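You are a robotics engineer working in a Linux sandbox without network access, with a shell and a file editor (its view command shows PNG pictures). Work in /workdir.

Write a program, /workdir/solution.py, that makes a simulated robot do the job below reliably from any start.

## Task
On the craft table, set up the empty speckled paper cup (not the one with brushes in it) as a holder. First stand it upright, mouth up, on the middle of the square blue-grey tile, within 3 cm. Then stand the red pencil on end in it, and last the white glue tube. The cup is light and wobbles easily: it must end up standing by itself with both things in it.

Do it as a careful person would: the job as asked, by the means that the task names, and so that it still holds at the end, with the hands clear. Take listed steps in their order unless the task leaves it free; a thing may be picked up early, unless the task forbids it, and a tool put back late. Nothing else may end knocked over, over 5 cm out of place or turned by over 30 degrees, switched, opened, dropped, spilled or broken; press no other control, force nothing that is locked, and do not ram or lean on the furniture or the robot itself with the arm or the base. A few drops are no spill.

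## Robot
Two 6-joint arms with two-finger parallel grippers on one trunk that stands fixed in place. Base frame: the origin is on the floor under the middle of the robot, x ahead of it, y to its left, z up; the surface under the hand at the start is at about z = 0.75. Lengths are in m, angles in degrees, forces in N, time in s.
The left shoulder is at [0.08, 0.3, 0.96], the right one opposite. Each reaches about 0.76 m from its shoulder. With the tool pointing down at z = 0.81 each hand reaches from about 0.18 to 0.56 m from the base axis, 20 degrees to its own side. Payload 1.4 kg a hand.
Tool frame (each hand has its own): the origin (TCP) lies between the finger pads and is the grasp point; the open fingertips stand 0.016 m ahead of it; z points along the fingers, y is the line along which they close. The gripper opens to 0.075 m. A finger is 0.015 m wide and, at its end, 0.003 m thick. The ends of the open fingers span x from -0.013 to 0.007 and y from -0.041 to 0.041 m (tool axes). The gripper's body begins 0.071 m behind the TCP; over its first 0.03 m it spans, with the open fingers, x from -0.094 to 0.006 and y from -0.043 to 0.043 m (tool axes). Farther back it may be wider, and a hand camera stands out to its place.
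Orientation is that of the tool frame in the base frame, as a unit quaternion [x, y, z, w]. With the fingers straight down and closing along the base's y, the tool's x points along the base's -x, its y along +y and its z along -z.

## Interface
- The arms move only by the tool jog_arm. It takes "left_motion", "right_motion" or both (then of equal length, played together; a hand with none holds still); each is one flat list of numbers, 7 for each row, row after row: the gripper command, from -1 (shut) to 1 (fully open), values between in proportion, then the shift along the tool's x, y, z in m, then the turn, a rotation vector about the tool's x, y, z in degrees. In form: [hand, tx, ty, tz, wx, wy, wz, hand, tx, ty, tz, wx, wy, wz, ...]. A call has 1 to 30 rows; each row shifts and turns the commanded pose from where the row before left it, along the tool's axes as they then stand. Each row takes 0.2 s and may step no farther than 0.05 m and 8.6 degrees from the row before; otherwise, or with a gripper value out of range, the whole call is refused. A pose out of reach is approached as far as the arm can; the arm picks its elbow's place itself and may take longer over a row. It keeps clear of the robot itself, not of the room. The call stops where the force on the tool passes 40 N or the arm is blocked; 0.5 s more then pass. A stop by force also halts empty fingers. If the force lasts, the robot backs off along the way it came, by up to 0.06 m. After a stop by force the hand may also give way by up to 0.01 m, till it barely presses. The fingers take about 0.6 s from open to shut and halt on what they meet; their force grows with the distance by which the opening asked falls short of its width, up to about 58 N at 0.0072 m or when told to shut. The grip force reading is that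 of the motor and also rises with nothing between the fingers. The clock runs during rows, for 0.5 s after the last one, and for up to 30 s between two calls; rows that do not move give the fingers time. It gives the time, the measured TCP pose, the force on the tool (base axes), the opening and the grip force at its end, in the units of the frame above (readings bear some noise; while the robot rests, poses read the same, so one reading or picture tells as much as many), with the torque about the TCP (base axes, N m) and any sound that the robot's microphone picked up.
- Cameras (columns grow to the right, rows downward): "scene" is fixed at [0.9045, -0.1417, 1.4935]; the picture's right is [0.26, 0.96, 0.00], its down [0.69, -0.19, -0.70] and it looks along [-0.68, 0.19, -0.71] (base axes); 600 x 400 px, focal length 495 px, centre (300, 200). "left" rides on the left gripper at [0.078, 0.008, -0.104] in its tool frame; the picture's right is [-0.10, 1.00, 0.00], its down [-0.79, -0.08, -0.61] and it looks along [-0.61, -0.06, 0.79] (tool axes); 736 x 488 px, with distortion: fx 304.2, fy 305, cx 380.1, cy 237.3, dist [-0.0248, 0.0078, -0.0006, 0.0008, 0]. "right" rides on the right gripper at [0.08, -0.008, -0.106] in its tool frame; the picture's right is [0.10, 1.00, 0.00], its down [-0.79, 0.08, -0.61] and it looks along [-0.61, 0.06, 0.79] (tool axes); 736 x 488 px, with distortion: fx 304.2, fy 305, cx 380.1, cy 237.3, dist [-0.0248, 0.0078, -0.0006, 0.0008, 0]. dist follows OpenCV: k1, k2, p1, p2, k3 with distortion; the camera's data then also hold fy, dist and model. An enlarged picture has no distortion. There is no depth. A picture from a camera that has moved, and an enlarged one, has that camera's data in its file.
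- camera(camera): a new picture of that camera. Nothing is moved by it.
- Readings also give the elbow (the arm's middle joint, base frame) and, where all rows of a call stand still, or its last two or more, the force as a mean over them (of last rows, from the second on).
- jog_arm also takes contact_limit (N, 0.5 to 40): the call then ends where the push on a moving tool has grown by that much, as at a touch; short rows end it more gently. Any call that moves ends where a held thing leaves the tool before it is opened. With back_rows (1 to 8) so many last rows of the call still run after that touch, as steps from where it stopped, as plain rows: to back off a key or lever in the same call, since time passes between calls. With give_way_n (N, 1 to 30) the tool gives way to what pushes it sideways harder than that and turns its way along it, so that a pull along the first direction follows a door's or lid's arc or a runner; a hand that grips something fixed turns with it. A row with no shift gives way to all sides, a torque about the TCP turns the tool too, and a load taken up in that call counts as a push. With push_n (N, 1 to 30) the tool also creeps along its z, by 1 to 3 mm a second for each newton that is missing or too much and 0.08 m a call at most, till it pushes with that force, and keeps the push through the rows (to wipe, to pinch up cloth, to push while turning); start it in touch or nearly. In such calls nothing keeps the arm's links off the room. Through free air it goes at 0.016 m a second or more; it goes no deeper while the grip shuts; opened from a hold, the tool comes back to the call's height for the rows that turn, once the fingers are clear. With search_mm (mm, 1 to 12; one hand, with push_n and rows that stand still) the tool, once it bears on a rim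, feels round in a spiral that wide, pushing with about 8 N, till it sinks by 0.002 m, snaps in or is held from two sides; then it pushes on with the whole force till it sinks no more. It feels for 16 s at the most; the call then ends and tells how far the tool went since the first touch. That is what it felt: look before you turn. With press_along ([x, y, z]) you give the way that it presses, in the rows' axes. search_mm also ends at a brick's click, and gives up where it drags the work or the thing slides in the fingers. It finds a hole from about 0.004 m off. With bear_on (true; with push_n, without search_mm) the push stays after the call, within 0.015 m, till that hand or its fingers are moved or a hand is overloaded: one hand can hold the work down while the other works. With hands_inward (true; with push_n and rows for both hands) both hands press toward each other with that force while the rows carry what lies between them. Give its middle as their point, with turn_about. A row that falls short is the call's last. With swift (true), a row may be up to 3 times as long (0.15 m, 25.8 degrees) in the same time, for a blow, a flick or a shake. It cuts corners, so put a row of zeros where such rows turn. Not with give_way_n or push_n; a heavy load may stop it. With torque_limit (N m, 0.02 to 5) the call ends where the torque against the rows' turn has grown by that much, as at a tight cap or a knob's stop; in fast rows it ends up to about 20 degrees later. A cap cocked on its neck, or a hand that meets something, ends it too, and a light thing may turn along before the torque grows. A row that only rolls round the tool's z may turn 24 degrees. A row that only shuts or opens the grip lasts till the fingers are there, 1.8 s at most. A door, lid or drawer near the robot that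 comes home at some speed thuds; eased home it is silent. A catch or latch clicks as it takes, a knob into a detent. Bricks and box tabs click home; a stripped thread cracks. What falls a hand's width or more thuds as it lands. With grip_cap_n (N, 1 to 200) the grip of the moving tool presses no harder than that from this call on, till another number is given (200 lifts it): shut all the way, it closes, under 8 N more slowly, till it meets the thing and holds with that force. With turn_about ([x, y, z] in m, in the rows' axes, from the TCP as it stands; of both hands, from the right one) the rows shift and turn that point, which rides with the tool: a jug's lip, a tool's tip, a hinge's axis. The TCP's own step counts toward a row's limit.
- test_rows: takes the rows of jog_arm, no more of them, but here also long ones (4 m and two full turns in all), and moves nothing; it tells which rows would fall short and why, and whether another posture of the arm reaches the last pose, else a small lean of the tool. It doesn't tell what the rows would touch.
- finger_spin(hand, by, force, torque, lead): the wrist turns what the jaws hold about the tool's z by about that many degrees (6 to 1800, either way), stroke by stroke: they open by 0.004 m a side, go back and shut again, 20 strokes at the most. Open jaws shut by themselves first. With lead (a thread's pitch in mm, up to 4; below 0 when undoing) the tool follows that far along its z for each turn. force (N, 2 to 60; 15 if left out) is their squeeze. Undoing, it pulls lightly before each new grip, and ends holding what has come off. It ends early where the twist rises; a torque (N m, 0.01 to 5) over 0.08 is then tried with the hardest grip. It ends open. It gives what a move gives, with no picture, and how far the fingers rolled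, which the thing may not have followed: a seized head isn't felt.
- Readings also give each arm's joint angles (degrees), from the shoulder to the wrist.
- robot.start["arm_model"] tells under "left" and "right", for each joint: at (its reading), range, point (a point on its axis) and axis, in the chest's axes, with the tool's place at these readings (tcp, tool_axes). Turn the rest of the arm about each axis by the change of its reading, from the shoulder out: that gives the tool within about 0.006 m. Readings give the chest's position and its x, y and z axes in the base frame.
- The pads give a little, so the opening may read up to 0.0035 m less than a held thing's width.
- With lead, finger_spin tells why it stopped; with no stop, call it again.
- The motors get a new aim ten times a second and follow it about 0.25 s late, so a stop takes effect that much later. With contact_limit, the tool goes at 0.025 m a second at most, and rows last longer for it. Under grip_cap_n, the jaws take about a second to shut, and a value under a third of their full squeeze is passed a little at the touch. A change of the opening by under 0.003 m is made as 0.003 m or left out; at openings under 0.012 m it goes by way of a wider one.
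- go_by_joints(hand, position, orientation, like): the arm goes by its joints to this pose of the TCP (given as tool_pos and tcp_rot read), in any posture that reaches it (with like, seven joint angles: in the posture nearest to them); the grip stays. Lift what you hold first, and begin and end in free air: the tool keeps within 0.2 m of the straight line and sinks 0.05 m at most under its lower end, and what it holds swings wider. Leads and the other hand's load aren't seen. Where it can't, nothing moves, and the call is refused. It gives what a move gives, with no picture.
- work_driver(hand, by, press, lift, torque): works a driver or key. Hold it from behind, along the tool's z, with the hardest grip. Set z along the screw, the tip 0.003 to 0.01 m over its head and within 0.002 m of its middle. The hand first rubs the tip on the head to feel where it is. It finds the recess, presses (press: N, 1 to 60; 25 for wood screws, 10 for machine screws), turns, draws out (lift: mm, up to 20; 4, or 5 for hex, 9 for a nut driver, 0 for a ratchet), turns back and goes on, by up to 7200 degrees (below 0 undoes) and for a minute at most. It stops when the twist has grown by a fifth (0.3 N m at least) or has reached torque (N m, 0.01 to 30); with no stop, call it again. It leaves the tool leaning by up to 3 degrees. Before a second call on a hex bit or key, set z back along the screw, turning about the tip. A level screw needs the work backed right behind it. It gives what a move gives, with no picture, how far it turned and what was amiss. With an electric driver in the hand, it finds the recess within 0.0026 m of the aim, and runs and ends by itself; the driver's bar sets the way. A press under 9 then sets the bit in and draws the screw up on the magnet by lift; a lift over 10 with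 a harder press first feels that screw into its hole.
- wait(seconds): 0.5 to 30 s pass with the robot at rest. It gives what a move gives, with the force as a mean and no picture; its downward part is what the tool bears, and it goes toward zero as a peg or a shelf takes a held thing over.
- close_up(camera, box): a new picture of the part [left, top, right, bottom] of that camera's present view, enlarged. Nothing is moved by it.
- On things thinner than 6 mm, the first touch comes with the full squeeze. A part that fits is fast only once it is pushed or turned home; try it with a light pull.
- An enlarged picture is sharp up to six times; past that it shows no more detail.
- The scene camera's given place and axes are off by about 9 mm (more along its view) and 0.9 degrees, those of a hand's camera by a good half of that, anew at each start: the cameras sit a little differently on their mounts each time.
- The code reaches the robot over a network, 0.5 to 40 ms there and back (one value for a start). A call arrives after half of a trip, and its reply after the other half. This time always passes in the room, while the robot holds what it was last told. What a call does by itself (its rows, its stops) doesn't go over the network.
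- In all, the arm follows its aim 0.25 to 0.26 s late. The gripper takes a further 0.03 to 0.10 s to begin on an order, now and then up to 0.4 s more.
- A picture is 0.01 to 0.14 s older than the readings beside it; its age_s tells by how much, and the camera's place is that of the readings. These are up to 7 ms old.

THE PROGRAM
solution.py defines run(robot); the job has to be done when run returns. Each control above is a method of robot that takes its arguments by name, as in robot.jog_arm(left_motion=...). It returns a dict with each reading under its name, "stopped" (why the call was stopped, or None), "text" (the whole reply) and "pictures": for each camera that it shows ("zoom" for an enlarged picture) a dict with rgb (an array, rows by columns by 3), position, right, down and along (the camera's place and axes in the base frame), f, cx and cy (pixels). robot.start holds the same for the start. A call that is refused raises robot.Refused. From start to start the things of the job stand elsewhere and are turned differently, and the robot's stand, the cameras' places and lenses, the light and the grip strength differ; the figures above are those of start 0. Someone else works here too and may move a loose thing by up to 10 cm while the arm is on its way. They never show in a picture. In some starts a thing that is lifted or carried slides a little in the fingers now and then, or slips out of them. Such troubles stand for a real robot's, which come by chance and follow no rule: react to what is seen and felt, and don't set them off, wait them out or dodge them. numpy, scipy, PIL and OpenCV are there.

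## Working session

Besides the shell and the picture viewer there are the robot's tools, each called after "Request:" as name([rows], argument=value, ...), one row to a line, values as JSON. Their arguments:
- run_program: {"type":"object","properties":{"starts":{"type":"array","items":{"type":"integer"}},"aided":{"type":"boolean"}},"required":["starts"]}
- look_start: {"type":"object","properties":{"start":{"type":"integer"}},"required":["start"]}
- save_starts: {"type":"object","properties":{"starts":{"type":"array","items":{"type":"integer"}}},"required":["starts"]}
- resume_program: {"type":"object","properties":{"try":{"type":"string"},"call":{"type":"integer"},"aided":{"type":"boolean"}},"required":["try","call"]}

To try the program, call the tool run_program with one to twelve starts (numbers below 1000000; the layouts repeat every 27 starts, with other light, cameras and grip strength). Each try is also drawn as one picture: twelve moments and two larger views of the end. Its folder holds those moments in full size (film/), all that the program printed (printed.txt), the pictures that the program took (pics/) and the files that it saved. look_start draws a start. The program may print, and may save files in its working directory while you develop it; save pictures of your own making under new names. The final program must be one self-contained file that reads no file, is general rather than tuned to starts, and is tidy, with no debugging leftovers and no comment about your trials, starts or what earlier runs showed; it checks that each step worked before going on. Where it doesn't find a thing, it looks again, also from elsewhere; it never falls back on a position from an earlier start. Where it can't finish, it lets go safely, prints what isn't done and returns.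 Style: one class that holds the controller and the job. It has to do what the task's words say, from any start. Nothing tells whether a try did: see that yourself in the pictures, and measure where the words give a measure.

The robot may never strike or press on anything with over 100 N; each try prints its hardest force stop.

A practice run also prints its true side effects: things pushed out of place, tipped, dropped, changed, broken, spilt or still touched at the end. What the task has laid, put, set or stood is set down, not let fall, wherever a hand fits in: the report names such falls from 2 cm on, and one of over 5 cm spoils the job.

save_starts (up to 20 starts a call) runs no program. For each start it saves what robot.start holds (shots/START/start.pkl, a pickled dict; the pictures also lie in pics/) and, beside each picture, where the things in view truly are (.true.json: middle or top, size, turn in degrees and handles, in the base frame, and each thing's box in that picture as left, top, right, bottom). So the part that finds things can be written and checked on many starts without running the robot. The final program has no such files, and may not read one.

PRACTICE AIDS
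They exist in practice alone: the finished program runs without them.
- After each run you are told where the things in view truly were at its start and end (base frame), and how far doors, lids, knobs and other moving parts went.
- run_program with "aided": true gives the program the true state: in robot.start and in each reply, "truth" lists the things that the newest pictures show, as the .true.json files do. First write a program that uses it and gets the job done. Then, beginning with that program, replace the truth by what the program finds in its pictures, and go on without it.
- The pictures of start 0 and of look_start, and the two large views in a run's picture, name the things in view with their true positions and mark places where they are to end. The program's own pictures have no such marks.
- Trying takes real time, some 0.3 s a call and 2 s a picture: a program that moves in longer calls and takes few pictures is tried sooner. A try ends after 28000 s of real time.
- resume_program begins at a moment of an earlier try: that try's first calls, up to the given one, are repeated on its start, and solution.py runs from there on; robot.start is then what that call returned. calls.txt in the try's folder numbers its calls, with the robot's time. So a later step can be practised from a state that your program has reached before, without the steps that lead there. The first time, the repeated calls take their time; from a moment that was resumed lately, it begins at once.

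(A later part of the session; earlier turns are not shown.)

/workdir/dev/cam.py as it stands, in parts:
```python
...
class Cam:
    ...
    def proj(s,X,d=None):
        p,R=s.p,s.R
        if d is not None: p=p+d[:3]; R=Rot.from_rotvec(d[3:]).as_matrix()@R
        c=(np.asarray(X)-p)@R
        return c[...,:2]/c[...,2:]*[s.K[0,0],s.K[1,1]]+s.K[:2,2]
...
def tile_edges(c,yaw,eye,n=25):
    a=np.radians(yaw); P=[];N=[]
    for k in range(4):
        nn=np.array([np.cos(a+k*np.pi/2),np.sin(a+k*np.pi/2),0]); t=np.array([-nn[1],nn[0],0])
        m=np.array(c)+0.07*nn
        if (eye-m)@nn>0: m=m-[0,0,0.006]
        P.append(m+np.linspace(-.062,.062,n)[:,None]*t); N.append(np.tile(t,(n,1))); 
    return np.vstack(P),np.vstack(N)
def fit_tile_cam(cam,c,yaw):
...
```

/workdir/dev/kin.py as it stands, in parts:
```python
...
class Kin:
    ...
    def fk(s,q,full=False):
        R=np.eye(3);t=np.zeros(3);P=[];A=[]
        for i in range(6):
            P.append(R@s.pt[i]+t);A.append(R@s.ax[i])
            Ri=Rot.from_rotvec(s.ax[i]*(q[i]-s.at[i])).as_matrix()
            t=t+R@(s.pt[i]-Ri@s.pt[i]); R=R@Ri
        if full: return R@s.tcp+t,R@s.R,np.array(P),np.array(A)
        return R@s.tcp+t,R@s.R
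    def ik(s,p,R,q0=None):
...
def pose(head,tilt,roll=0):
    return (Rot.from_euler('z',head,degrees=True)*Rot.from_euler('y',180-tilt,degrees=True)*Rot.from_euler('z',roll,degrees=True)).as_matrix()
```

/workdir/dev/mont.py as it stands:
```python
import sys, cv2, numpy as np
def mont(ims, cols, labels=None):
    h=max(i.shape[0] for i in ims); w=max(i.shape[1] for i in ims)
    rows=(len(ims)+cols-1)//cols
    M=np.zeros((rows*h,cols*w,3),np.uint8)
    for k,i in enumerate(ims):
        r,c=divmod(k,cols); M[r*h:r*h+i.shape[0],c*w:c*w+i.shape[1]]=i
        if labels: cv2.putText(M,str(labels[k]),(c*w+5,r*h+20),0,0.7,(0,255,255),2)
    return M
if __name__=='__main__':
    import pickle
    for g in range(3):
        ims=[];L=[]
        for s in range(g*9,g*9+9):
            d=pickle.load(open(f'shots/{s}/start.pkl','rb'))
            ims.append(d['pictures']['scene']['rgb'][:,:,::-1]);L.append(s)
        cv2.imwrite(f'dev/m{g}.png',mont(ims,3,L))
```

View /workdir/dev/m0.png

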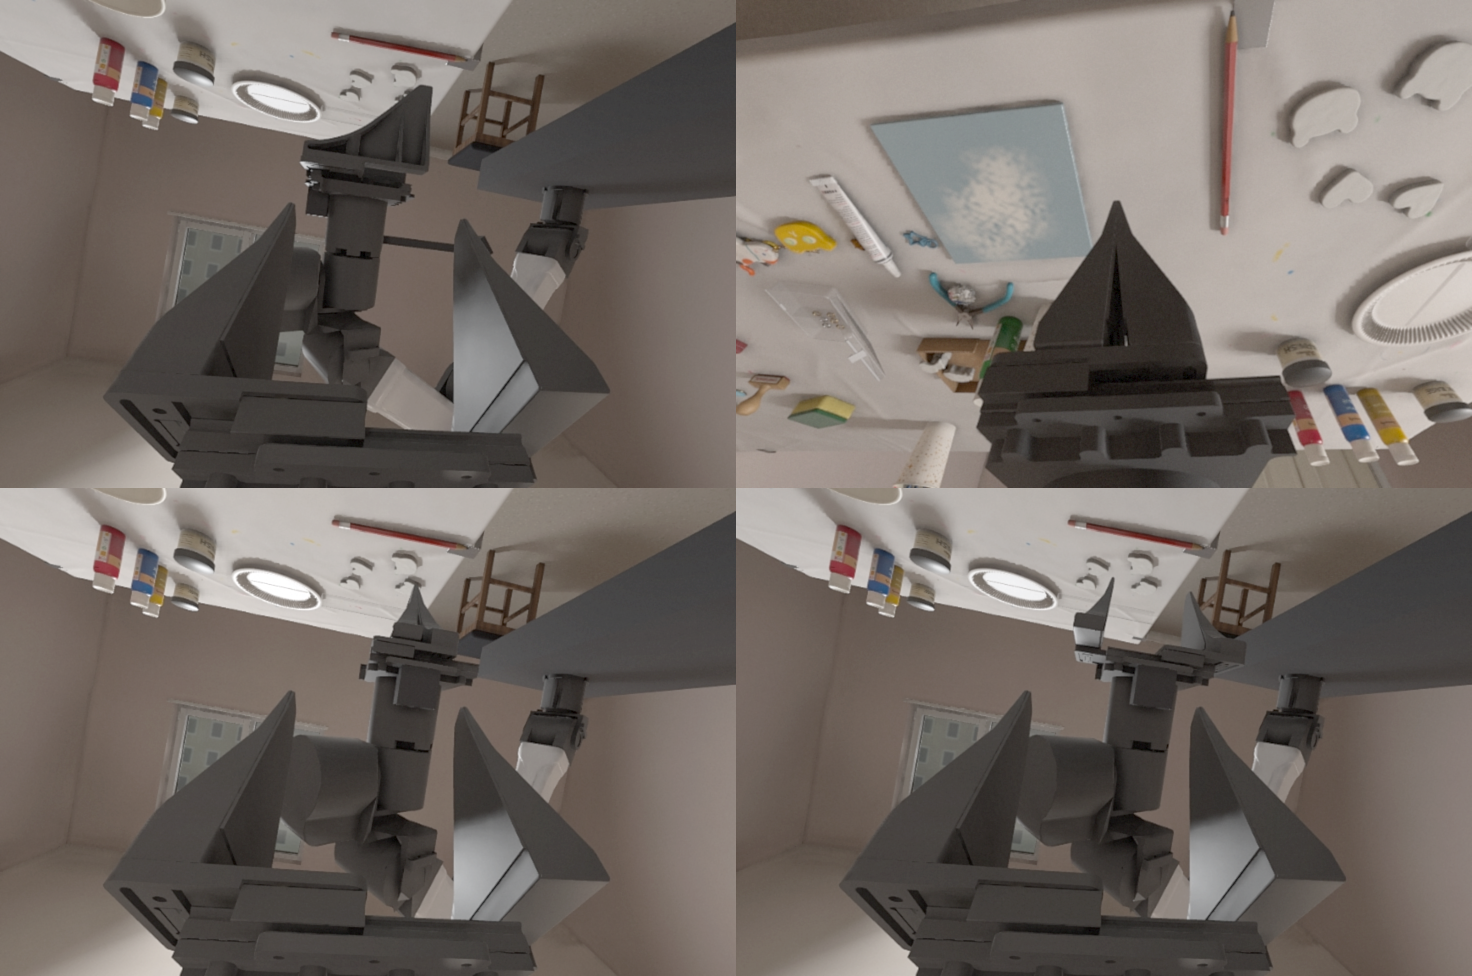

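View /workdir/dev/m1.png

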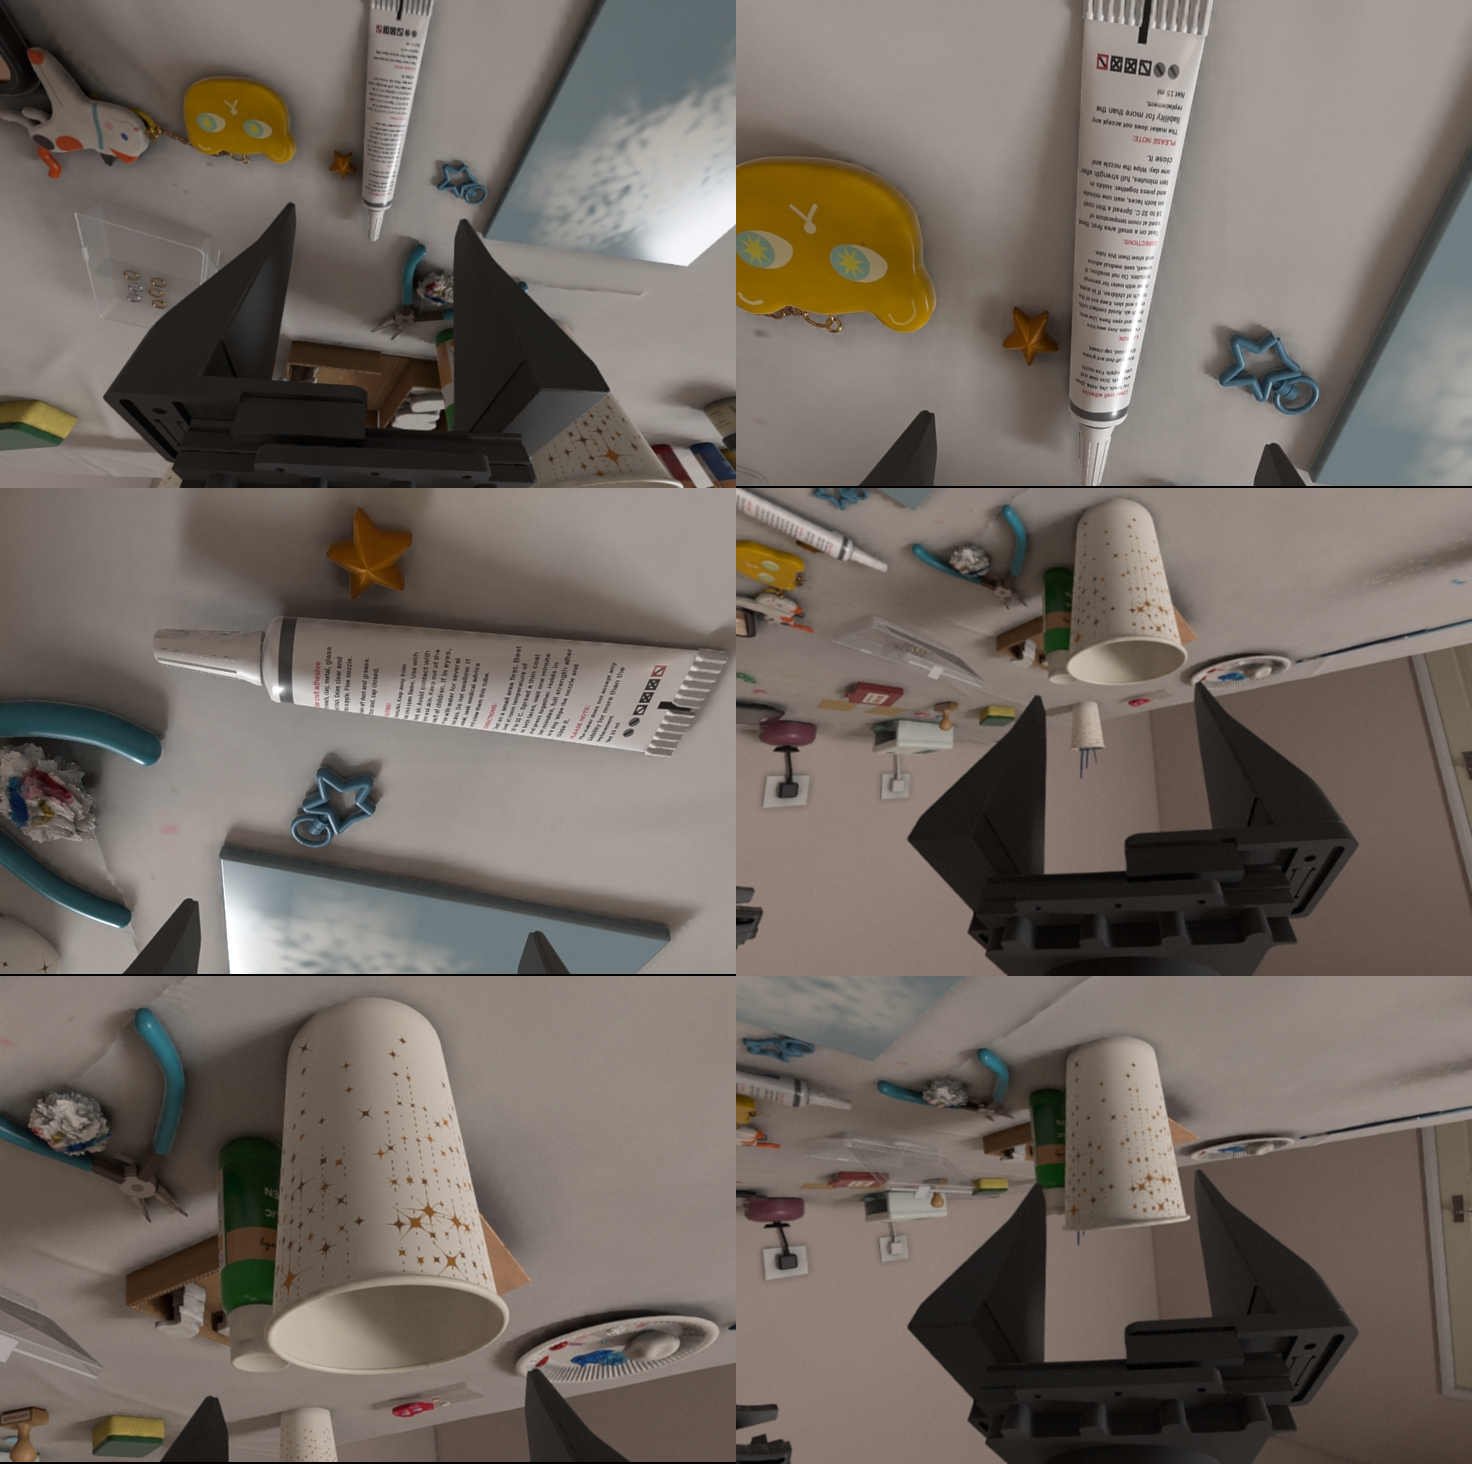

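```bash
cd /workdir; cat dev/kin.py > solution.py; cat >> solution.py <<'E'
def run(robot):
    log=[]; rng=np.random.default_rng(1)
    T={t['name']:t for t in robot.start['truth']}
    c=np.array(T['work tile']['top']); cup=np.array(T['paper cup']['centre'])
    st={'r':robot.start}
    def goq(h,k,q1):
        r=st['r']; q0=np.radians(np.array(r[h+'_joint angles'])[[0,1,3,4,5,6]])
        n=int(np.abs(q1-q0).max()/np.radians(4))+3
        p,R=k.fk(q0); rows=[]
        for i in range(1,n+1):
            p1,R1=k.fk(q0+(q1-q0)*i/n)
            rows.append([1,*(R.T@(p1-p)),*np.degrees(Rot.from_matrix(R.T@R1).as_rotvec())]); p,R=p1,R1
        for i in range(0,n,30):
            st['r']=robot.jog_arm(**{h+'_motion':[float(x) for row in rows[i:i+30] for x in row]})
            if st['r']['stopped']: print(st['r']['stopped'])
    def clear(p,R):
        P=p+np.array([[0,0,0.016],[0.09,0,-0.09],[-0.09,0,-0.05],[0,0.06,-0.06],[0,-0.06,-0.06]])@R.T
        if P[:,2].min()<0.79: return False
        if ((P[:,0]>cup[0]-0.11)&(P[:,2]<0.9)).any(): return False
        if ((P[:,0]<0.24)&(P[:,2]<0.98)).any(): return False
        return True
    for h,sg in [('left',1),('right',-1)]:
        k=Kin(robot.start,h); q=k.at.copy(); n=0
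        while n<22:
            p=np.array([rng.uniform(.28,.55),sg*rng.uniform(-0.05,.28),rng.uniform(.8,1.02)])
            a=np.degrees(np.arctan2(p[1]-k.pt[0][1],p[0]-k.pt[0][0]))
            R=pose(a+rng.uniform(-100,100),rng.uniform(-25,45),rng.uniform(-25,25))
            cp=p+R@[0.079,sg*0.008,-0.106]; al=R@[-0.61,-0.06*sg,0.79]; dn=R@[-0.79,-0.08*sg,-0.61]; ri=np.cross(dn,al)
            C=c+np.array([[.07,.07,0],[-.07,.07,0],[.07,-.07,0],[-.07,-.07,0]])-cp
            if (C@al).min()<0.05: continue
            u=380+304*(C@ri)/(C@al); v=237+304*(C@dn)/(C@al)
            if u.min()<0 or u.max()>736 or v.min()<-10 or v.max()>250: continue
            q1,e=k.ik(p,R)
            if e>1e-3 or np.minimum(q1-k.rng[:,0],k.rng[:,1]-q1).min()<0.1: continue
            if not all(clear(*k.fk(q+(q1-q)*s)) for s in np.linspace(0.1,1,10)): continue
            goq(h,k,q1); q=q1; n+=1
            r=robot.wait(seconds=0.5); st['r']=r
            log.append((h,{a:v for a,v in r.items() if a!='truth'},robot.camera(camera=h)['pictures'][h]))
        goq(h,k,k.ik(np.array([.35,.3*sg,.95]),pose(0,10))[0])
    pickle.dump((log,T,robot.start),open('log.pkl','wb'))
E
```

```text
(no output)
```

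Request:
run_program(starts=[1,12,19,23], aided=true)

```text
start 1: the program ran to its end; ended at 257 s after 142 calls; force stops 0; side effects: none; picture: runs/005_start1/film.png
truly, at the start (base frame, m): paper cup middle [0.602, 0.018, 0.806], turned -90.0 degrees; work tile top [0.42, 0.0, 0.756], turned -90.0 degrees; pencil middle [0.391, 0.195, 0.754], turned -174.0 degrees; glue tube middle [0.441, -0.147, 0.756], turned -86.0 degrees; mobile phone middle [0.377, -0.349, 0.755], turned -83.0 degrees; clay cat charm middle [0.46, -0.29, 0.757], turned -90.0 degrees; unpainted heart middle [0.434, 0.3, 0.754], turned -80.0 degrees; unpainted bear middle [0.371, 0.26, 0.754], turned -75.0 degrees; unpainted bear middle [0.351, 0.33, 0.754], turned -110.0 degrees; yellow swivel ring middle [0.455, -0.267, 0.752], turned to -0.0 degrees (shut -100.0, open 100.0); phone side button middle [0.412, -0.384, 0.755], slid to -0.0 (shut 0.0, open 0.001); unpainted heart middle [0.449, 0.366, 0.754], turned -125.0 degrees; bear key charm middle [0.446, -0.217, 0.754], turned -90.0 degrees; acrylic clay roller middle [0.41, 0.443, 0.762], turned -87.0 degrees; clay star bead middle [0.462, -0.166, 0.754], turned -91.0 degrees; case snap tab middle [0.57, -0.202, 0.817], turned to -0.0 degrees (shut 0.0, open 25.0)
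truly, at the end (base frame, m): paper cup middle [0.602, 0.018, 0.806], turned -90.0 degrees; work tile top [0.42, 0.0, 0.756], turned -90.0 degrees; pencil middle [0.391, 0.195, 0.754], turned -174.0 degrees; glue tube middle [0.441, -0.147, 0.756], turned -86.0 degrees; unpainted bear middle [0.351, 0.33, 0.754], turned -110.0 degrees; unpainted bear middle [0.371, 0.26, 0.754], turned -75.0 degrees; mobile phone middle [0.377, -0.349, 0.755], turned -83.0 degrees; unpainted heart middle [0.434, 0.3, 0.754], turned -80.0 degrees; clay cat charm middle [0.46, -0.29, 0.757], turned -90.0 degrees; yellow swivel ring middle [0.455, -0.267, 0.752], turned to -0.0 degrees (shut -100.0, open 100.0); unpainted heart middle [0.449, 0.366, 0.754], turned -125.0 degrees; bear key charm middle [0.446, -0.217, 0.754], turned -90.0 degrees; acrylic clay roller middle [0.41, 0.443, 0.762], turned -87.0 degrees; clay star bead middle [0.462, -0.166, 0.754], turned -91.0 degrees; case snap tab middle [0.57, -0.202, 0.817], turned to -0.0 degrees (shut 0.0, open 25.0); glue cap middle [0.492, -0.144, 0.759], turned -86.0 degrees
truly, parts that move: yellow swivel ring turns from -100 (shut) to 100 (open) degrees: -0 at the start, -0 to -0 on the way, -0 at the end; phone side button slides from 0 (shut) to 1 (open) mm: -0 at the start, -0 to -0 on the way, -0 at the end; case snap tab turns from 0 (shut) to 25 (open) degrees: -0 at the start, -0 to -0 on the way, -0 at the end; case lid turns from 0 (shut) to 136 (open) degrees: 136.2 at the start, 136.2 to 136.2 on the way, 136.2 at the end; blue clasp gate turns from 0 (shut) to 28 (open) degrees: -0 at the start, -0 to -0 on the way, -0 at the end; blue swivel ring turns from 0 (shut) to 360 (open) degrees: -0 at the start, -0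 to -0 on the way, -0 at the end; charm clasp turns from 0 (shut) to 360 (open) degrees: 0 at the start, 0 to 0 on the way, 0 at the end; chain link turns from -100 (shut) to 100 (open) degrees: -0.1 at the start, -0.1 to -0.1 on the way, -0.1 at the end

start 12: the program ran to its end; ended at 259 s after 142 calls; force stops 0; side effects: none; picture: runs/005_start12/film.png
truly, at the start (base frame, m): paper cup middle [0.602, 0.018, 0.806], turned -90.0 degrees; work tile top [0.42, 0.0, 0.756], turned -90.0 degrees; pencil middle [0.461, 0.178, 0.754], turned 161.0 degrees; glue tube middle [0.441, -0.147, 0.756], turned -86.0 degrees; unpainted heart middle [0.434, 0.3, 0.754], turned -80.0 degrees; mobile phone middle [0.377, -0.349, 0.755], turned -83.0 degrees; unpainted bear middle [0.371, 0.26, 0.754], turned -75.0 degrees; unpainted bear middle [0.351, 0.33, 0.754], turned -110.0 degrees; clay cat charm middle [0.46, -0.29, 0.757], turned -90.0 degrees; yellow swivel ring middle [0.455, -0.267, 0.752], turned to -0.0 degrees (shut -100.0, open 100.0); phone side button middle [0.412, -0.384, 0.755], slid to -0.0 (shut 0.0, open 0.001); unpainted heart middle [0.449, 0.366, 0.754], turned -125.0 degrees; bear key charm middle [0.446, -0.217, 0.754], turned -90.0 degrees; acrylic clay roller middle [0.41, 0.443, 0.762], turned -87.0 degrees; clay star bead middle [0.462, -0.166, 0.754], turned -91.0 degrees; case snap tab middle [0.57, -0.202, 0.817], turned to -0.0 degrees (shut 0.0, open 25.0)
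truly, at the end (base frame, m): paper cup middle [0.602, 0.018, 0.806], turned -90.0 degrees; work tile top [0.42, 0.0, 0.756], turned -90.0 degrees; pencil middle [0.461, 0.178, 0.754], turned 161.0 degrees; glue tube middle [0.441, -0.147, 0.756], turned -86.0 degrees; unpainted bear middle [0.351, 0.33, 0.754], turned -110.0 degrees; unpainted bear middle [0.371, 0.26, 0.754], turned -75.0 degrees; mobile phone middle [0.377, -0.349, 0.755], turned -83.0 degrees; unpainted heart middle [0.434, 0.3, 0.754], turned -80.0 degrees; clay cat charm middle [0.46, -0.29, 0.757], turned -90.0 degrees; yellow swivel ring middle [0.455, -0.267, 0.752], turned to -0.0 degrees (shut -100.0, open 100.0); bear key charm middle [0.446, -0.217, 0.754], turned -90.0 degrees; unpainted heart middle [0.449, 0.366, 0.754], turned -125.0 degrees; acrylic clay roller middle [0.41, 0.443, 0.762], turned -87.0 degrees; clay star bead middle [0.462, -0.166, 0.754], turned -91.0 degrees; case snap tab middle [0.57, -0.202, 0.817], turned to -0.0 degrees (shut 0.0, open 25.0); glue cap middle [0.492, -0.144, 0.759], turned -86.0 degrees
truly, parts that move: yellow swivel ring turns from -100 (shut) to 100 (open) degrees: -0 at the start, -0 to -0 on the way, -0 at the end; phone side button slides from 0 (shut) to 1 (open) mm: -0 at the start, -0 to -0 on the way, -0 at the end; case snap tab turns from 0 (shut) to 25 (open) degrees: -0 at the start, -0 to -0 on the way, -0 at the end; case lid turns from 0 (shut) to 136 (open) degrees: 136.2 at the start, 136.2 to 136.2 on the way, 136.2 at the end; blue clasp gate turns from 0 (shut) to 28 (open) degrees: -0 at the start, -0 to -0 on the way, -0 at the end; blue swivel ring turns from 0 (shut) to 360 (open) degrees: -0 at the start, -0 to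 -0 on the way, -0 at the end; charm clasp turns from 0 (shut) to 360 (open) degrees: 0 at the start, 0 to 0 on the way, 0 at the end; chain link turns from -100 (shut) to 100 (open) degrees: -0 at the start, -0 to -0 on the way, -0 at the end

start 19: the program ran to its end; ended at 262 s after 141 calls; force stops 0; side effects: none; picture: runs/005_start19/film.png
truly, at the start (base frame, m): paper cup middle [0.652, 0.018, 0.806], turned -90.0 degrees; work tile top [0.47, 0.0, 0.756], turned -90.0 degrees; pencil middle [0.559, 0.249, 0.754], turned -89.0 degrees; glue tube middle [0.491, -0.147, 0.756], turned -86.0 degrees; unpainted bear middle [0.401, 0.33, 0.754], turned -110.0 degrees; unpainted bear middle [0.421, 0.26, 0.754], turned -75.0 degrees; mobile phone middle [0.427, -0.349, 0.755], turned -83.0 degrees; unpainted heart middle [0.484, 0.3, 0.754], turned -80.0 degrees; clay cat charm middle [0.51, -0.29, 0.757], turned -90.0 degrees; yellow swivel ring middle [0.505, -0.267, 0.752], turned to -0.0 degrees (shut -100.0, open 100.0); unpainted heart middle [0.499, 0.366, 0.754], turned -125.0 degrees; bear key charm middle [0.496, -0.217, 0.754], turned -90.0 degrees; acrylic clay roller middle [0.46, 0.443, 0.762], turned -87.0 degrees; star key clasp middle [0.45, -0.499, 0.752], turned -90.0 degrees; glue cap middle [0.542, -0.144, 0.759], turned -86.0 degrees; pink clasp gate middle [0.443, -0.508, 0.752], turned to -0.0 degrees (shut 0.0, open 28.0)
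truly, at the end (base frame, m): paper cup middle [0.652, 0.018, 0.806], turned -90.0 degrees; work tile top [0.47, 0.0, 0.756], turned -90.0 degrees; pencil middle [0.559, 0.249, 0.754], turned -89.0 degrees; glue tube middle [0.491, -0.147, 0.756], turned -86.0 degrees; unpainted bear middle [0.401, 0.33, 0.754], turned -110.0 degrees; mobile phone middle [0.427, -0.349, 0.755], turned -83.0 degrees; unpainted bear middle [0.421, 0.26, 0.754], turned -75.0 degrees; unpainted heart middle [0.484, 0.3, 0.754], turned -80.0 degrees; clay cat charm middle [0.51, -0.29, 0.757], turned -90.0 degrees; yellow swivel ring middle [0.505, -0.267, 0.752], turned to -0.0 degrees (shut -100.0, open 100.0); bear key charm middle [0.496, -0.217, 0.754], turned -90.0 degrees; unpainted heart middle [0.499, 0.366, 0.754], turned -125.0 degrees; acrylic clay roller middle [0.46, 0.443, 0.762], turned -87.0 degrees; star key clasp middle [0.45, -0.499, 0.752], turned -90.0 degrees; pink clasp gate middle [0.443, -0.508, 0.752], turned to -0.0 degrees (shut 0.0, open 28.0); glue cap middle [0.542, -0.144, 0.759], turned -86.0 degrees
truly, parts that move: yellow swivel ring turns from -100 (shut) to 100 (open) degrees: -0 at the start, -0 to -0 on the way, -0 at the end; pink clasp gate turns from 0 (shut) to 28 (open) degrees: -0 at the start, -0 to -0 on the way, -0 at the end; blue clasp gate turns from 0 (shut) to 28 (open) degrees: -0 at the start, -0 to -0 on the way, -0 at the end; blue swivel ring turns from 0 (shut) to 360 (open) degrees: -0 at the start, -0 to -0 on the way, -0 at the end; case snap tab turns from 0 (shut) to 25 (open) degrees: -0 at the start, -0 to -0 on the way, -0 at the end; pliers handle turns from 0 (shut) to 34 (open) degrees: -0 at the start, -0 to -0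 on the way, -0 at the end; chain link turns from -100 (shut) to 100 (open) degrees: -0.1 at the start, -0.1 to -0.1 on the way, -0.1 at the end; chain link turns from -100 (shut) to 100 (open) degrees: -0 at the start, -0 to -0 on the way, -0 at the end

start 23: the program ran to its end; ended at 260 s after 141 calls; force stops 0; side effects: none; picture: runs/005_start23/film.png
truly, at the start (base frame, m): paper cup middle [0.602, -0.032, 0.806], turned -90.0 degrees; work tile top [0.42, -0.05, 0.756], turned -90.0 degrees; pencil middle [0.524, 0.173, 0.754], turned -27.0 degrees; glue tube middle [0.441, -0.197, 0.756], turned -86.0 degrees; unpainted bear middle [0.351, 0.28, 0.754], turned -110.0 degrees; bear key charm middle [0.446, -0.267, 0.754], turned -90.0 degrees; unpainted heart middle [0.449, 0.316, 0.754], turned -125.0 degrees; yellow swivel ring middle [0.455, -0.317, 0.752], turned to -0.0 degrees (shut -100.0, open 100.0); clay cat charm middle [0.46, -0.34, 0.757], turned -90.0 degrees; unpainted heart middle [0.434, 0.25, 0.754], turned -80.0 degrees; acrylic clay roller middle [0.41, 0.393, 0.762], turned -87.0 degrees; unpainted bear middle [0.371, 0.21, 0.754], turned -75.0 degrees; mobile phone middle [0.377, -0.399, 0.755], turned -83.0 degrees; clay star bead middle [0.462, -0.216, 0.754], turned -91.0 degrees; glue cap middle [0.492, -0.194, 0.759], turned -86.0 degrees; case snap tab middle [0.57, -0.252, 0.817], turned to -0.0 degrees (shut 0.0, open 25.0)
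truly, at the end (base frame, m): paper cup middle [0.602, -0.032, 0.806], turned -90.0 degrees; work tile top [0.42, -0.05, 0.756], turned -90.0 degrees; pencil middle [0.524, 0.173, 0.754], turned -27.0 degrees; glue tube middle [0.441, -0.197, 0.756], turned -86.0 degrees; unpainted bear middle [0.351, 0.28, 0.754], turned -110.0 degrees; bear key charm middle [0.446, -0.267, 0.754], turned -90.0 degrees; mobile phone middle [0.377, -0.399, 0.755], turned -83.0 degrees; unpainted bear middle [0.371, 0.21, 0.754], turned -75.0 degrees; yellow swivel ring middle [0.455, -0.317, 0.752], turned to -0.0 degrees (shut -100.0, open 100.0); clay cat charm middle [0.46, -0.34, 0.757], turned -90.0 degrees; acrylic clay roller middle [0.41, 0.393, 0.762], turned -87.0 degrees; unpainted heart middle [0.434, 0.25, 0.754], turned -80.0 degrees; unpainted heart middle [0.449, 0.316, 0.754], turned -125.0 degrees; clay star bead middle [0.462, -0.216, 0.754], turned -91.0 degrees; glue cap middle [0.492, -0.194, 0.759], turned -86.0 degrees; case snap tab middle [0.57, -0.252, 0.817], turned to -0.0 degrees (shut 0.0, open 25.0)
truly, parts that move: yellow swivel ring turns from -100 (shut) to 100 (open) degrees: -0 at the start, -0 to -0 on the way, -0 at the end; case snap tab turns from 0 (shut) to 25 (open) degrees: -0 at the start, -0 to -0 on the way, -0 at the end; blue clasp gate turns from 0 (shut) to 28 (open) degrees: -0 at the start, -0 to -0 on the way, -0 at the end; case lid turns from 0 (shut) to 136 (open) degrees: 136.2 at the start, 136.2 to 136.2 on the way, 136.2 at the end; blue swivel ring turns from 0 (shut) to 360 (open) degrees: -0 at the start, -0 to -0 on the way, -0 at the end; charm clasp turns from 0 (shut) to 360 (open) degrees: 0 at the start, 0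 to 0 on the way, 0 at the end; pliers handle turns from 0 (shut) to 34 (open) degrees: -0 at the start, -0 to -0 on the way, -0 at the end; chain link turns from -100 (shut) to 100 (open) degrees: 0 at the start, 0 to 0 on the way, 0 at the end
```

```bash
cd /workdir; cat > dev/cal1.py <<'E'
import sys,pickle; sys.path.insert(0,'dev')
from cam import *
np.set_printoptions(precision=1,suppress=True,linewidth=170)
out=[]
for s in [1,12,19,23]:
  log,T,start=pickle.load(open(f'runs/005_start{s}/log.pkl','rb'))
  for h,r,pic in log:
    cam=Cam(pic); d,res,ok=fit_tile_cam(cam,T['work tile']['top'],-90)
    Rt=Rot.from_quat(r[h+'_tcp_rot']).as_matrix(); tcp=np.array(r[h+'_tool_pos'])
    dt=cam.p+d[:3]+Rot.from_rotvec(d[3:]).apply(tcp-cam.p)-tcp
    if s==12: print(h[0],np.array(r[h+'_joint angles'])[[0,1,3,4,5,6]].round().astype(int),'rot base',np.degrees(d[3:]),'tool',np.degrees(d[3:])@Rt,'dtcp',dt*1e3,round(res,2),ok.min(), (cam.p-tcp)@Rt*1e3)
    out.append(dict(s=s,h=h,r=r,d=d,res=res,ok=ok,cp=cam.p,cR=cam.R))
pickle.dump(out,open('dev/cal1.pkl','wb'))
E
python3 dev/cal1.py
```

```text
l [ 7 15 97 75 82 31] rot base [-1.8 -0.3 -0.4] tool [1.7 0.5 0.8] dtcp [  7.3 -14.2  -9. ] 0.24 17 [  80.1    7.6 -106.1]
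l [  3  30  73  59  67 -37] rot base [-1.5  0.1 -1.6] tool [ 1.8 -0.8  1. ] dtcp [ -5.5 -14.3 -12.8] 0.02 17 [  79.8    7.3 -106. ]
l [ 11  30  72  73  86 -20] rot base [-2.   0.9 -1.1] tool [ 2.3 -0.2  0.9] dtcp [ -0.9 -12.8 -15.4] 0.03 17 [  79.4    7.4 -106.2]
l [ 53  37  82  63  92 -36] rot base [ 0.3  1.4 -0.6] tool [1.4 0.3 0.6] dtcp [  4.9  -0.7 -12.2] 0.07 18 [  78.9    7.4 -106. ]
l [  4  -6 114  56  81 -23] rot base [-1.   0.4 -1.7] tool [ 1.6 -0.1  1.3] dtcp [  2.5 -15.9  -8.8] 0.03 18 [  79.4    7.5 -106. ]
l [ 27  15 142 -20  87   8] rot base [ 0.3  0.6 -2.1] tool [1.3 1.  1.5] dtcp [ 1.2 -3.1 -3. ] 0.08 6 [  79.7    7.2 -106.3]
l [46 28 74 63 98 51] rot base [-0.3  0.4 -1.4] tool [0.6 0.5 1.2] dtcp [  0.6   2.5 -17.1] 0.25 17 [  79.9    7.3 -106.2]
l [45 28 85 58 91  3] rot base [ 0.5  1.  -1. ] tool [0.5 1.  0.9] dtcp [  1.8  -4.7 -12.3] 0.03 15 [  79.8    7.4 -105.8]
l [ 15  28  71  69  77 -59] rot base [-1.2  0.5 -1.5] tool [ 1.2 -1.1  1.1] dtcp [ -5.4 -11.9 -16.5] 0.23 18 [  79.3    7.2 -106.1]
l [ 39   9 109  46  86 -13] rot base [ 0.1  1.  -1.3] tool [1.1 0.7 1. ] dtcp [ 3.1 -5.7 -9.8] 0.02 15 [  79.5    7.6 -105.8]
l [  5  18  78  74  59 -85] rot base [-12.5   0.6  -2.6] tool [  0.8 -12.8   0.4] dtcp [  11.9  -53.4 -110.6] 0.22 15 [  79.4    7.5 -106. ]
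l [ 6 18 92 76 76 40] rot base [-2.1 -0.5 -0.5] tool [1.8 0.9 0.9] dtcp [  6.7 -12.4 -10.7] 0.04 18 [  79.9    7.8 -106. ]
l [ 19   8  96  55  81 -32] rot base [-1.   1.  -1.6] tool [ 1.9 -0.3  0.9] dtcp [  1.4  -9.6 -15.7] 0.19 18 [  79.5    7.1 -105.9]
l [  20   24   85   69   72 -100] rot base [-13.9   0.7  -1.4] tool [ -5.8 -12.6   2.1] dtcp [  1.8 -36.1 -93. ] 0.21 12 [  79.     7.5 -106. ]
l [  -5   22  124   28   48 -100] rot base [11.2 -0.6 -1.9] tool [ 2.8 10.5  3.3] dtcp [  4.2 -22.2  36.4] 0.21 3 [  79.1    7.7 -106.1]
l [   8   29  109   39   47 -102] rot base [ 12.8  13.1 -22. ] tool [27.6  3.9  6.6] dtcp [ 42.7 -60.   -8.4] 0.18 4 [  79.5    7.6 -105.8]
l [ 15  18 130   5  57 -52] rot base [17.3  4.1 -7.4] tool [ 5.1 17.2  7.2] dtcp [ 18.8 -13.3  30.2] 0.26 6 [  79.6    7.2 -105.9]
l [ -4  10 131  18  51 -78] rot base [-4.7 -2.3  2.8] tool [-3.5 -4.3 -2.2] dtcp [  67.7 -223.6  -89.6] 0.16 0 [  79.3    7.4 -106. ]
l [ 23  27 113   8  73 -16] rot base [-0.5  0.5 -1.8] tool [1.6 0.2 1. ] dtcp [-1.  -3.2 -4.8] 0.23 16 [  79.7    7.1 -105.8]
l [ 26   8 129  14  95  21] rot base [ 0.3  1.5 -2.3] tool [0.9 1.7 1.9] dtcp [ 1.6 -6.4 -1.6] 0.23 17 [  79.6    7.4 -106.4]
l [  1   7 125  29  58 -36] rot base [ 2.2 -0.9 -0.7] tool [-1.6  1.1  1.6] dtcp [ 13.7 -90.2 -45.9] 0.05 5 [  79.9    7.2 -106.1]
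l [33 30 70 80 81 78] rot base [-1.4  0.  -0.8] tool [0.8 1.  0.9] dtcp [  3.3  -0.3 -15.5] 0.03 17 [  80.1    7.7 -106.1]
r [ 27  16 110  32  90  16] rot base [ 3.8  0.1 -1.9] tool [-2.8 -0.8  3. ] dtcp [-4.2  4.6 -9.7] 0.24 17 [  78.9   -6.8 -105.5]
r [ -6  14 105  64  50 -74] rot base [ 7.7 -6.3 -1.9] tool [ 2.6 -9.4 -2.3] dtcp [   0.7  159.1 -104.2] 0.21 4 [  78.7   -7.9 -105.2]
r [50 35 54 81 96 46] rot base [ 2.8  0.4 -2.5] tool [-2.2  0.1  3. ] dtcp [ -4.8  -3.7 -23.1] 0.24 17 [  78.7   -6.7 -105.9]
r [  2  14 110  30  66 -58] rot base [-6.8  1.9  2.1] tool [-0.6  6.4 -3.6] dtcp [ 4.2 57.9  6.4] 0.27 2 [  78.7   -8.  -105.2]
r [ 28  10 119  32  66 -75] rot base [-13.4 -12.5 -10.8] tool [11.2 18.   2.2] dtcp [-35.2  50.  -30. ] 0.25 4 [  78.9   -8.6 -105.4]
r [  40   22   82   77   98 -101] rot base [ 3.7  1.2 -3.5] tool [ 1.7 -3.3  3.6] dtcp [ -4.   -1.  -22.8] 0.19 18 [  79.3   -9.2 -106.2]
r [35 39 58 82 91 47] rot base [ 2.5 -0.3 -3. ] tool [-2.4  0.2  3.1] dtcp [ -5.4   4.8 -17. ] 0.24 19 [  78.8   -6.5 -106.1]
r [  0  19  97  54  60 -73] rot base [-6.4  2.2  1.3] tool [-1.3  6.7 -1. ] dtcp [ 5.7 62.3 -0.9] 0.31 2 [  78.5   -8.1 -105.4]
r [ 25 -10 121  51  76 -32] rot base [-11.1 -15.5 -11.5] tool [22.   1.5  3.3] dtcp [-20.5  92.3 -70.3] 0.22 8 [  78.3   -8.1 -105.6]
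r [ 27  13 119  25  65 -54] rot base [-12.7   2.5  -1. ] tool [-1.1 12.9  0.6] dtcp [ 0.4 26.6  3.9] 0.42 6 [  78.7   -8.5 -105.3]
r [52 34 68 66 98 25] rot base [ 2.6  0.7 -2.6] tool [-2.  -0.4  3.2] dtcp [ -3.9  -3.9 -19.9] 0.23 17 [  78.4   -7.2 -105.8]
r [ 28  39  66  64  79 -60] rot base [ 3.8  0.9 -2.5] tool [-0.3 -3.6  3. ] dtcp [-10.4   0.8 -14.5] 0.24 19 [  78.6   -8.8 -105.8]
r [ 31   8 108  54  91  30] rot base [ 2.9  0.1 -2.8] tool [-2.4 -0.1  3.2] dtcp [ -2.1   8.3 -10.9] 0.24 13 [  79.1   -6.7 -105.9]
r [ 40  46  63  62  85 -44] rot base [ 3.2  1.6 -2.8] tool [-1.4 -2.9  3.2] dtcp [ -4.9  -5.8 -13.6] 0.25 18 [  78.3   -8.2 -105.9]
r [23  9 87 72 97 31] rot base [ 3.5 -0.3 -2.3] tool [-2.9  0.2  3.1] dtcp [ -3.1  12.8 -17. ] 0.24 17 [  79.1   -6.6 -105.8]
r [  6  24  88  68  62 -89] rot base [  5.3 -16.5 -22.6] tool [25.6 -4.1 11.8] dtcp [ -72.4  132.1 -111.3] 0.35 7 [  78.7   -8.7 -105.7]
r [  5 -14 115  58  62 -61] rot base [-14.9  -9.5  -7.5] tool [15.3 11.3 -2.7] dtcp [-40.9 114.3 -13.9] 0.41 6 [  78.5   -8.2 -105.2]
r [  3   7 100  59  64 -69] rot base [35.5  4.3 50.3] tool [-35.4 -37.  -34.5] dtcp [ -32.6    6.  -231.3] 0.82 2 [  78.4   -8.3 -105.6]
r [  1  11 127   7  71 -31] rot base [-4.8 -5.2 -1.3] tool [ 6.3 -1.3 -3.3] dtcp [-15.9  42.7  16.8] 0.27 5 [  78.8   -7.6 -105.3]
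r [ 36  47  57  76  87 105] rot base [ 2.7  1.2 -3.5] tool [-0.1  3.   3.5] dtcp [  0.8  -5.4 -12.3] 0.22 18 [  80.3   -6.7 -106.1]
r [ -3 -19 121  55  53 -63] rot base [-12.5  -8.7  -7.3] tool [13.9  8.6 -4.1] dtcp [-36.4 108.6 -11.3] 0.3 4 [  78.6   -8.1 -105.3]
r [  8  33  54  76  68 -69] rot base [ 5.1 -0.2 -2.6] tool [ 0.6 -4.7  3.2] dtcp [-13.7   2.7 -19.4] 0.23 17 [  78.8   -8.1 -105.5]
```

```bash
cd /workdir; cat > dev/a.py <<'E'
import sys,pickle; sys.path.insert(0,'dev')
from cam import *
from mont import mont
log,T,start=pickle.load(open(f'runs/005_start12/log.pkl','rb'))
ims=[]
for i in [10,14,17,23,25,26,30,38,39]:
    h,r,pic=log[i]; cam=Cam(pic); im=cam.rgb[:,:,::-1].copy()
    P,_=tile_edges(T['work tile']['top'],-90,cam.p)
    for uv in cam.proj(P): cv2.circle(im,tuple(uv.astype(int)),2,(0,0,255),-1)
    ims.append(cv2.resize(im,None,fx=.6,fy=.6))
cv2.imwrite('dev/m0.png',mont(ims,3))
E
python3 dev/a.py
```

```text
(no output)
```

View /workdir/dev/m0.png

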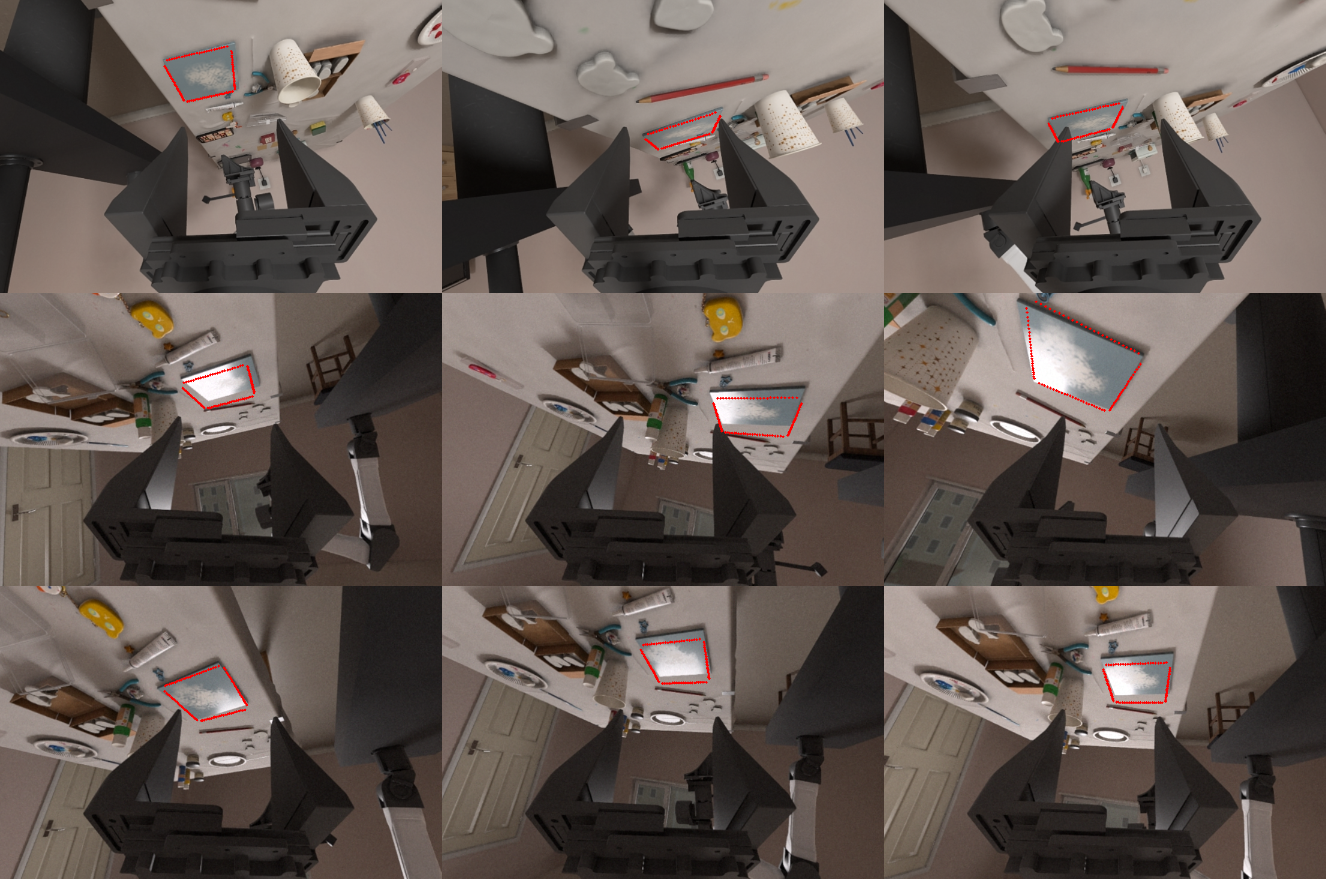

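```bash
cd /workdir; cat > dev/cal2.py <<'E'
import sys,pickle; sys.path.insert(0,'dev')
from cam import *
from kin import *
np.set_printoptions(precision=2,suppress=True,linewidth=170)
out=pickle.load(open('dev/cal1.pkl','rb'))
starts={s:pickle.load(open(f'shots/{s}/start.pkl','rb')) for s in [1,12,19,23]}
def basis(k,r,h,cp,cR):
    q=np.radians(np.array(r[h+'_joint angles'])[[0,1,3,4,5,6]])
    p,R,P,A=k.fk(q,True)
    J=np.vstack([np.cross(A,cp-P).T,A.T])
    Rt=Rot.from_quat(r[h+'_tcp_rot']).as_matrix()
    M=np.zeros((6,6)); M[:3,:3]=Rt; M[3:,3:]=Rt
    # gravity torques
    pts=[(P[1]+P[2])/2,(P[2]+P[3])/2,P[4],p+R@[-0.044,0,-0.11]]; ms=[1.4,1.0,0.8,0.9]; first=[1,2,3,5]
    tau=np.array([sum(m*np.cross(x-P[i],[0,0,-9.81])@A[i] for x,m,f in zip(pts,ms,first) if f>=i) for i in range(6)])
    return J,M,tau,np.linalg.norm(p-r[h+'_tool_pos'])
W=np.r_[[1/0.001]*3,[1/np.radians(.25)]*3]
if __name__=='__main__':
  for use in ['none','sag','sag+sign']:
    print(use); allr=[]
    for s in starts:
      for h in ['left','right']:
        k=Kin(starts[s],h); A=[];b=[]; prev=k.at
        for o in out:
            if o['s']!=s or o['h']!=h: continue
            q=np.radians(np.array(o['r'][h+'_joint angles'])[[0,1,3,4,5,6]]); sg=np.sign(q-prev); prev=q
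            if o['ok'].min()<13 or np.abs(o['d'][3:]).max()>0.12 or np.abs(o['d'][:3]).max()>0.04: continue
            J,M,tau,e=basis(k,o['r'],h,o['cp'],o['cR'])
            cols=[J*np.radians(1),M*np.r_[[.003]*3,[np.radians(2)]*3]]
            if 'sag' in use: cols.append((J*tau)[:,1:5]*np.radians([.2,.2,1,1]))
            if 'sign' in use: cols.append((J*sg)[:,[0,4,5]]*np.radians(.3))
            A.append(np.hstack(cols)*W[:,None]); b.append(o['d']*W)
        A=np.vstack(A);b=np.concatenate(b); w=np.ones(len(b))
        for it in range(8):
            x=np.linalg.solve(A.T@(A*w[:,None])+np.eye(A.shape[1])*.3,A.T@(b*w)); res=b-A@x; w=1/(1+(res/2.5)**2)
        res=res.reshape(-1,6); allr.append(res)
        print(s,h[0],len(res),'q',x[:6],'m',x[6:9]*3,x[9:12]*2,x[12:])
    print(np.median(np.abs(np.vstack(allr)),0)*1.5*[1,1,1,.25,.25,.25])
E
python3 dev/cal2.py
```

```text
none
1 l 17 q [ 1.24 -1.45  2.5  -3.94  0.27  1.1 ] m [-1.85 -5.19  8.34] [-0.32  0.01 -0.35] []
1 r 10 q [ 0.55 -1.3   1.96 -2.76 -0.23 -0.95] m [-0.68 -0.62 24.2 ] [ 0.46 -0.99 -2.9 ] []
12 l 14 q [-0.28  0.05  0.92 -0.47 -1.    0.1 ] m [-5.8  -1.84  7.96] [ 0.71 -0.18  1.4 ] []
12 r 11 q [-0.95 -1.6   2.66 -1.9  -2.86  1.39] m [ 5.06  4.39 15.15] [ 0.21 -0.77  0.87] []
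19 l 16 q [ 1.08 -1.14  2.15 -2.31  0.56  0.56] m [-2.2  -2.78 14.67] [-0.68 -0.45  1.24] []
19 r 8 q [-1.76  3.81 -3.98  6.94 -0.27 -1.5 ] m [-8.99 -4.29 11.06] [ 0.2  -0.55 -0.13] []
23 l 15 q [ 1.62 -1.54  3.04 -3.65  1.47  2.74] m [ 3.94 -9.21  4.26] [-0.31 -0.77 -2.06] []
23 r 15 q [ 0.28 -0.04  1.31 -1.82 -0.76  0.59] m [-8.84  0.06 21.41] [ 0.39 -0.29  2.32] []
[2.8  3.65 4.14 0.5  0.41 0.26]
sag
1 l 17 q [ 1.3  -3.57 -0.72 -4.5   0.44  1.08] m [-2.16 -4.57  7.5 ] [-0.31  0.2  -0.46] [ 1.17  2.82  0.7  -1.95]
1 r 10 q [ 0.55 -0.68  1.48 -2.87 -0.23 -0.95] m [-0.73 -0.49 25.06] [ 0.46 -1.05 -2.9 ] [-0.32  0.4   0.31 -0.73]
12 l 14 q [-0.23 -0.28 -0.43 -0.75 -0.84  0.05] m [-5.6  -1.71  8.47] [ 0.55 -0.02  1.31] [ 0.18  1.08  0.49 -3.83]
12 r 11 q [-0.95 -1.83  1.44 -1.99 -2.86  1.38] m [ 4.85  4.35 14.84] [ 0.22 -0.77  0.88] [ 0.1   1.09  0.08 -0.47]
19 l 16 q [ 1.07 -2.64 -0.84 -2.94  0.59  0.44] m [-1.76 -2.65 13.57] [-0.84 -0.18  1.12] [ 0.68  2.52  0.8  -2.97]
19 r 8 q [-1.75  3.04 -2.13  6.86 -0.09 -1.37] m [-7.84 -3.88 12.51] [-0.21 -0.88 -0.21] [ 0.65 -2.7   2.04 -1.67]
23 l 15 q [ 1.58 -3.07  0.93 -3.9   1.37  2.61] m [ 3.3  -8.67  4.44] [-0.42 -0.57 -2.15] [ 0.73  1.82  0.36 -1.09]
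23 r 15 q [ 0.25  1.25  1.18 -2.08 -0.72  0.71] m [-8.57  0.24 19.98] [ 0.38 -0.24  2.18] [-0.58  0.19 -0.01 -2.69]
[2.76 3.63 3.66 0.34 0.3  0.23]
sag+sign
1 l 17 q [ 1.29 -3.57 -0.72 -4.56  0.45  1.1 ] m [-2.11 -4.66  7.31] [-0.23  0.28 -0.45] [ 1.16  2.86  0.62 -1.62  0.16  0.57 -0.08]
1 r 10 q [ 0.52 -0.72  1.54 -2.87 -0.11 -0.86] m [-0.37  0.08 25.56] [ 0.43 -1.02 -2.98] [-0.35  0.44  0.24 -1.61 -0.67 -0.91 -0.63]
12 l 14 q [-0.21 -0.08 -0.32 -0.75 -0.87  0.08] m [-4.84 -1.83  8.24] [ 0.55 -0.03  1.35] [ 0.14  0.89  0.49 -3.52 -0.57  0.04 -0.39]
12 r 11 q [-0.98 -1.81  1.65 -1.87 -2.76  1.44] m [ 5.14  4.74 16.96] [ 0.18 -0.85  0.76] [-0.02  1.01  0.1  -2.24 -0.75 -1.14 -0.48]
19 l 16 q [ 1.09 -2.57 -0.82 -3.06  0.58  0.44] m [-0.9  -2.58 12.34] [-0.85 -0.2   1.13] [ 0.7   2.54  0.79 -2.66 -0.58 -0.03 -0.19]
19 r 8 q [-1.68  4.   -2.    6.69  0.33 -1.41] m [-8.05 -3.9  12.68] [-0.09 -0.83 -0.24] [ 0.13 -2.58  2.03 -1.56 -0.33 -1.66  0.37]
23 l 15 q [ 1.57 -3.    0.74 -3.69  1.35  2.64] m [ 4.04 -8.59  4.97] [-0.36 -0.51 -2.12] [ 0.73  1.75  0.25 -0.53 -0.35  0.4  -0.16]
23 r 15 q [ 0.27  1.26  1.15 -2.14 -0.69  0.72] m [-8.22  0.16 19.42] [ 0.39 -0.29  2.16] [-0.55  0.26 -0.11 -3.07 -0.36 -0.59 -0.23]
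[2.75 3.29 3.45 0.31 0.29 0.18]
```

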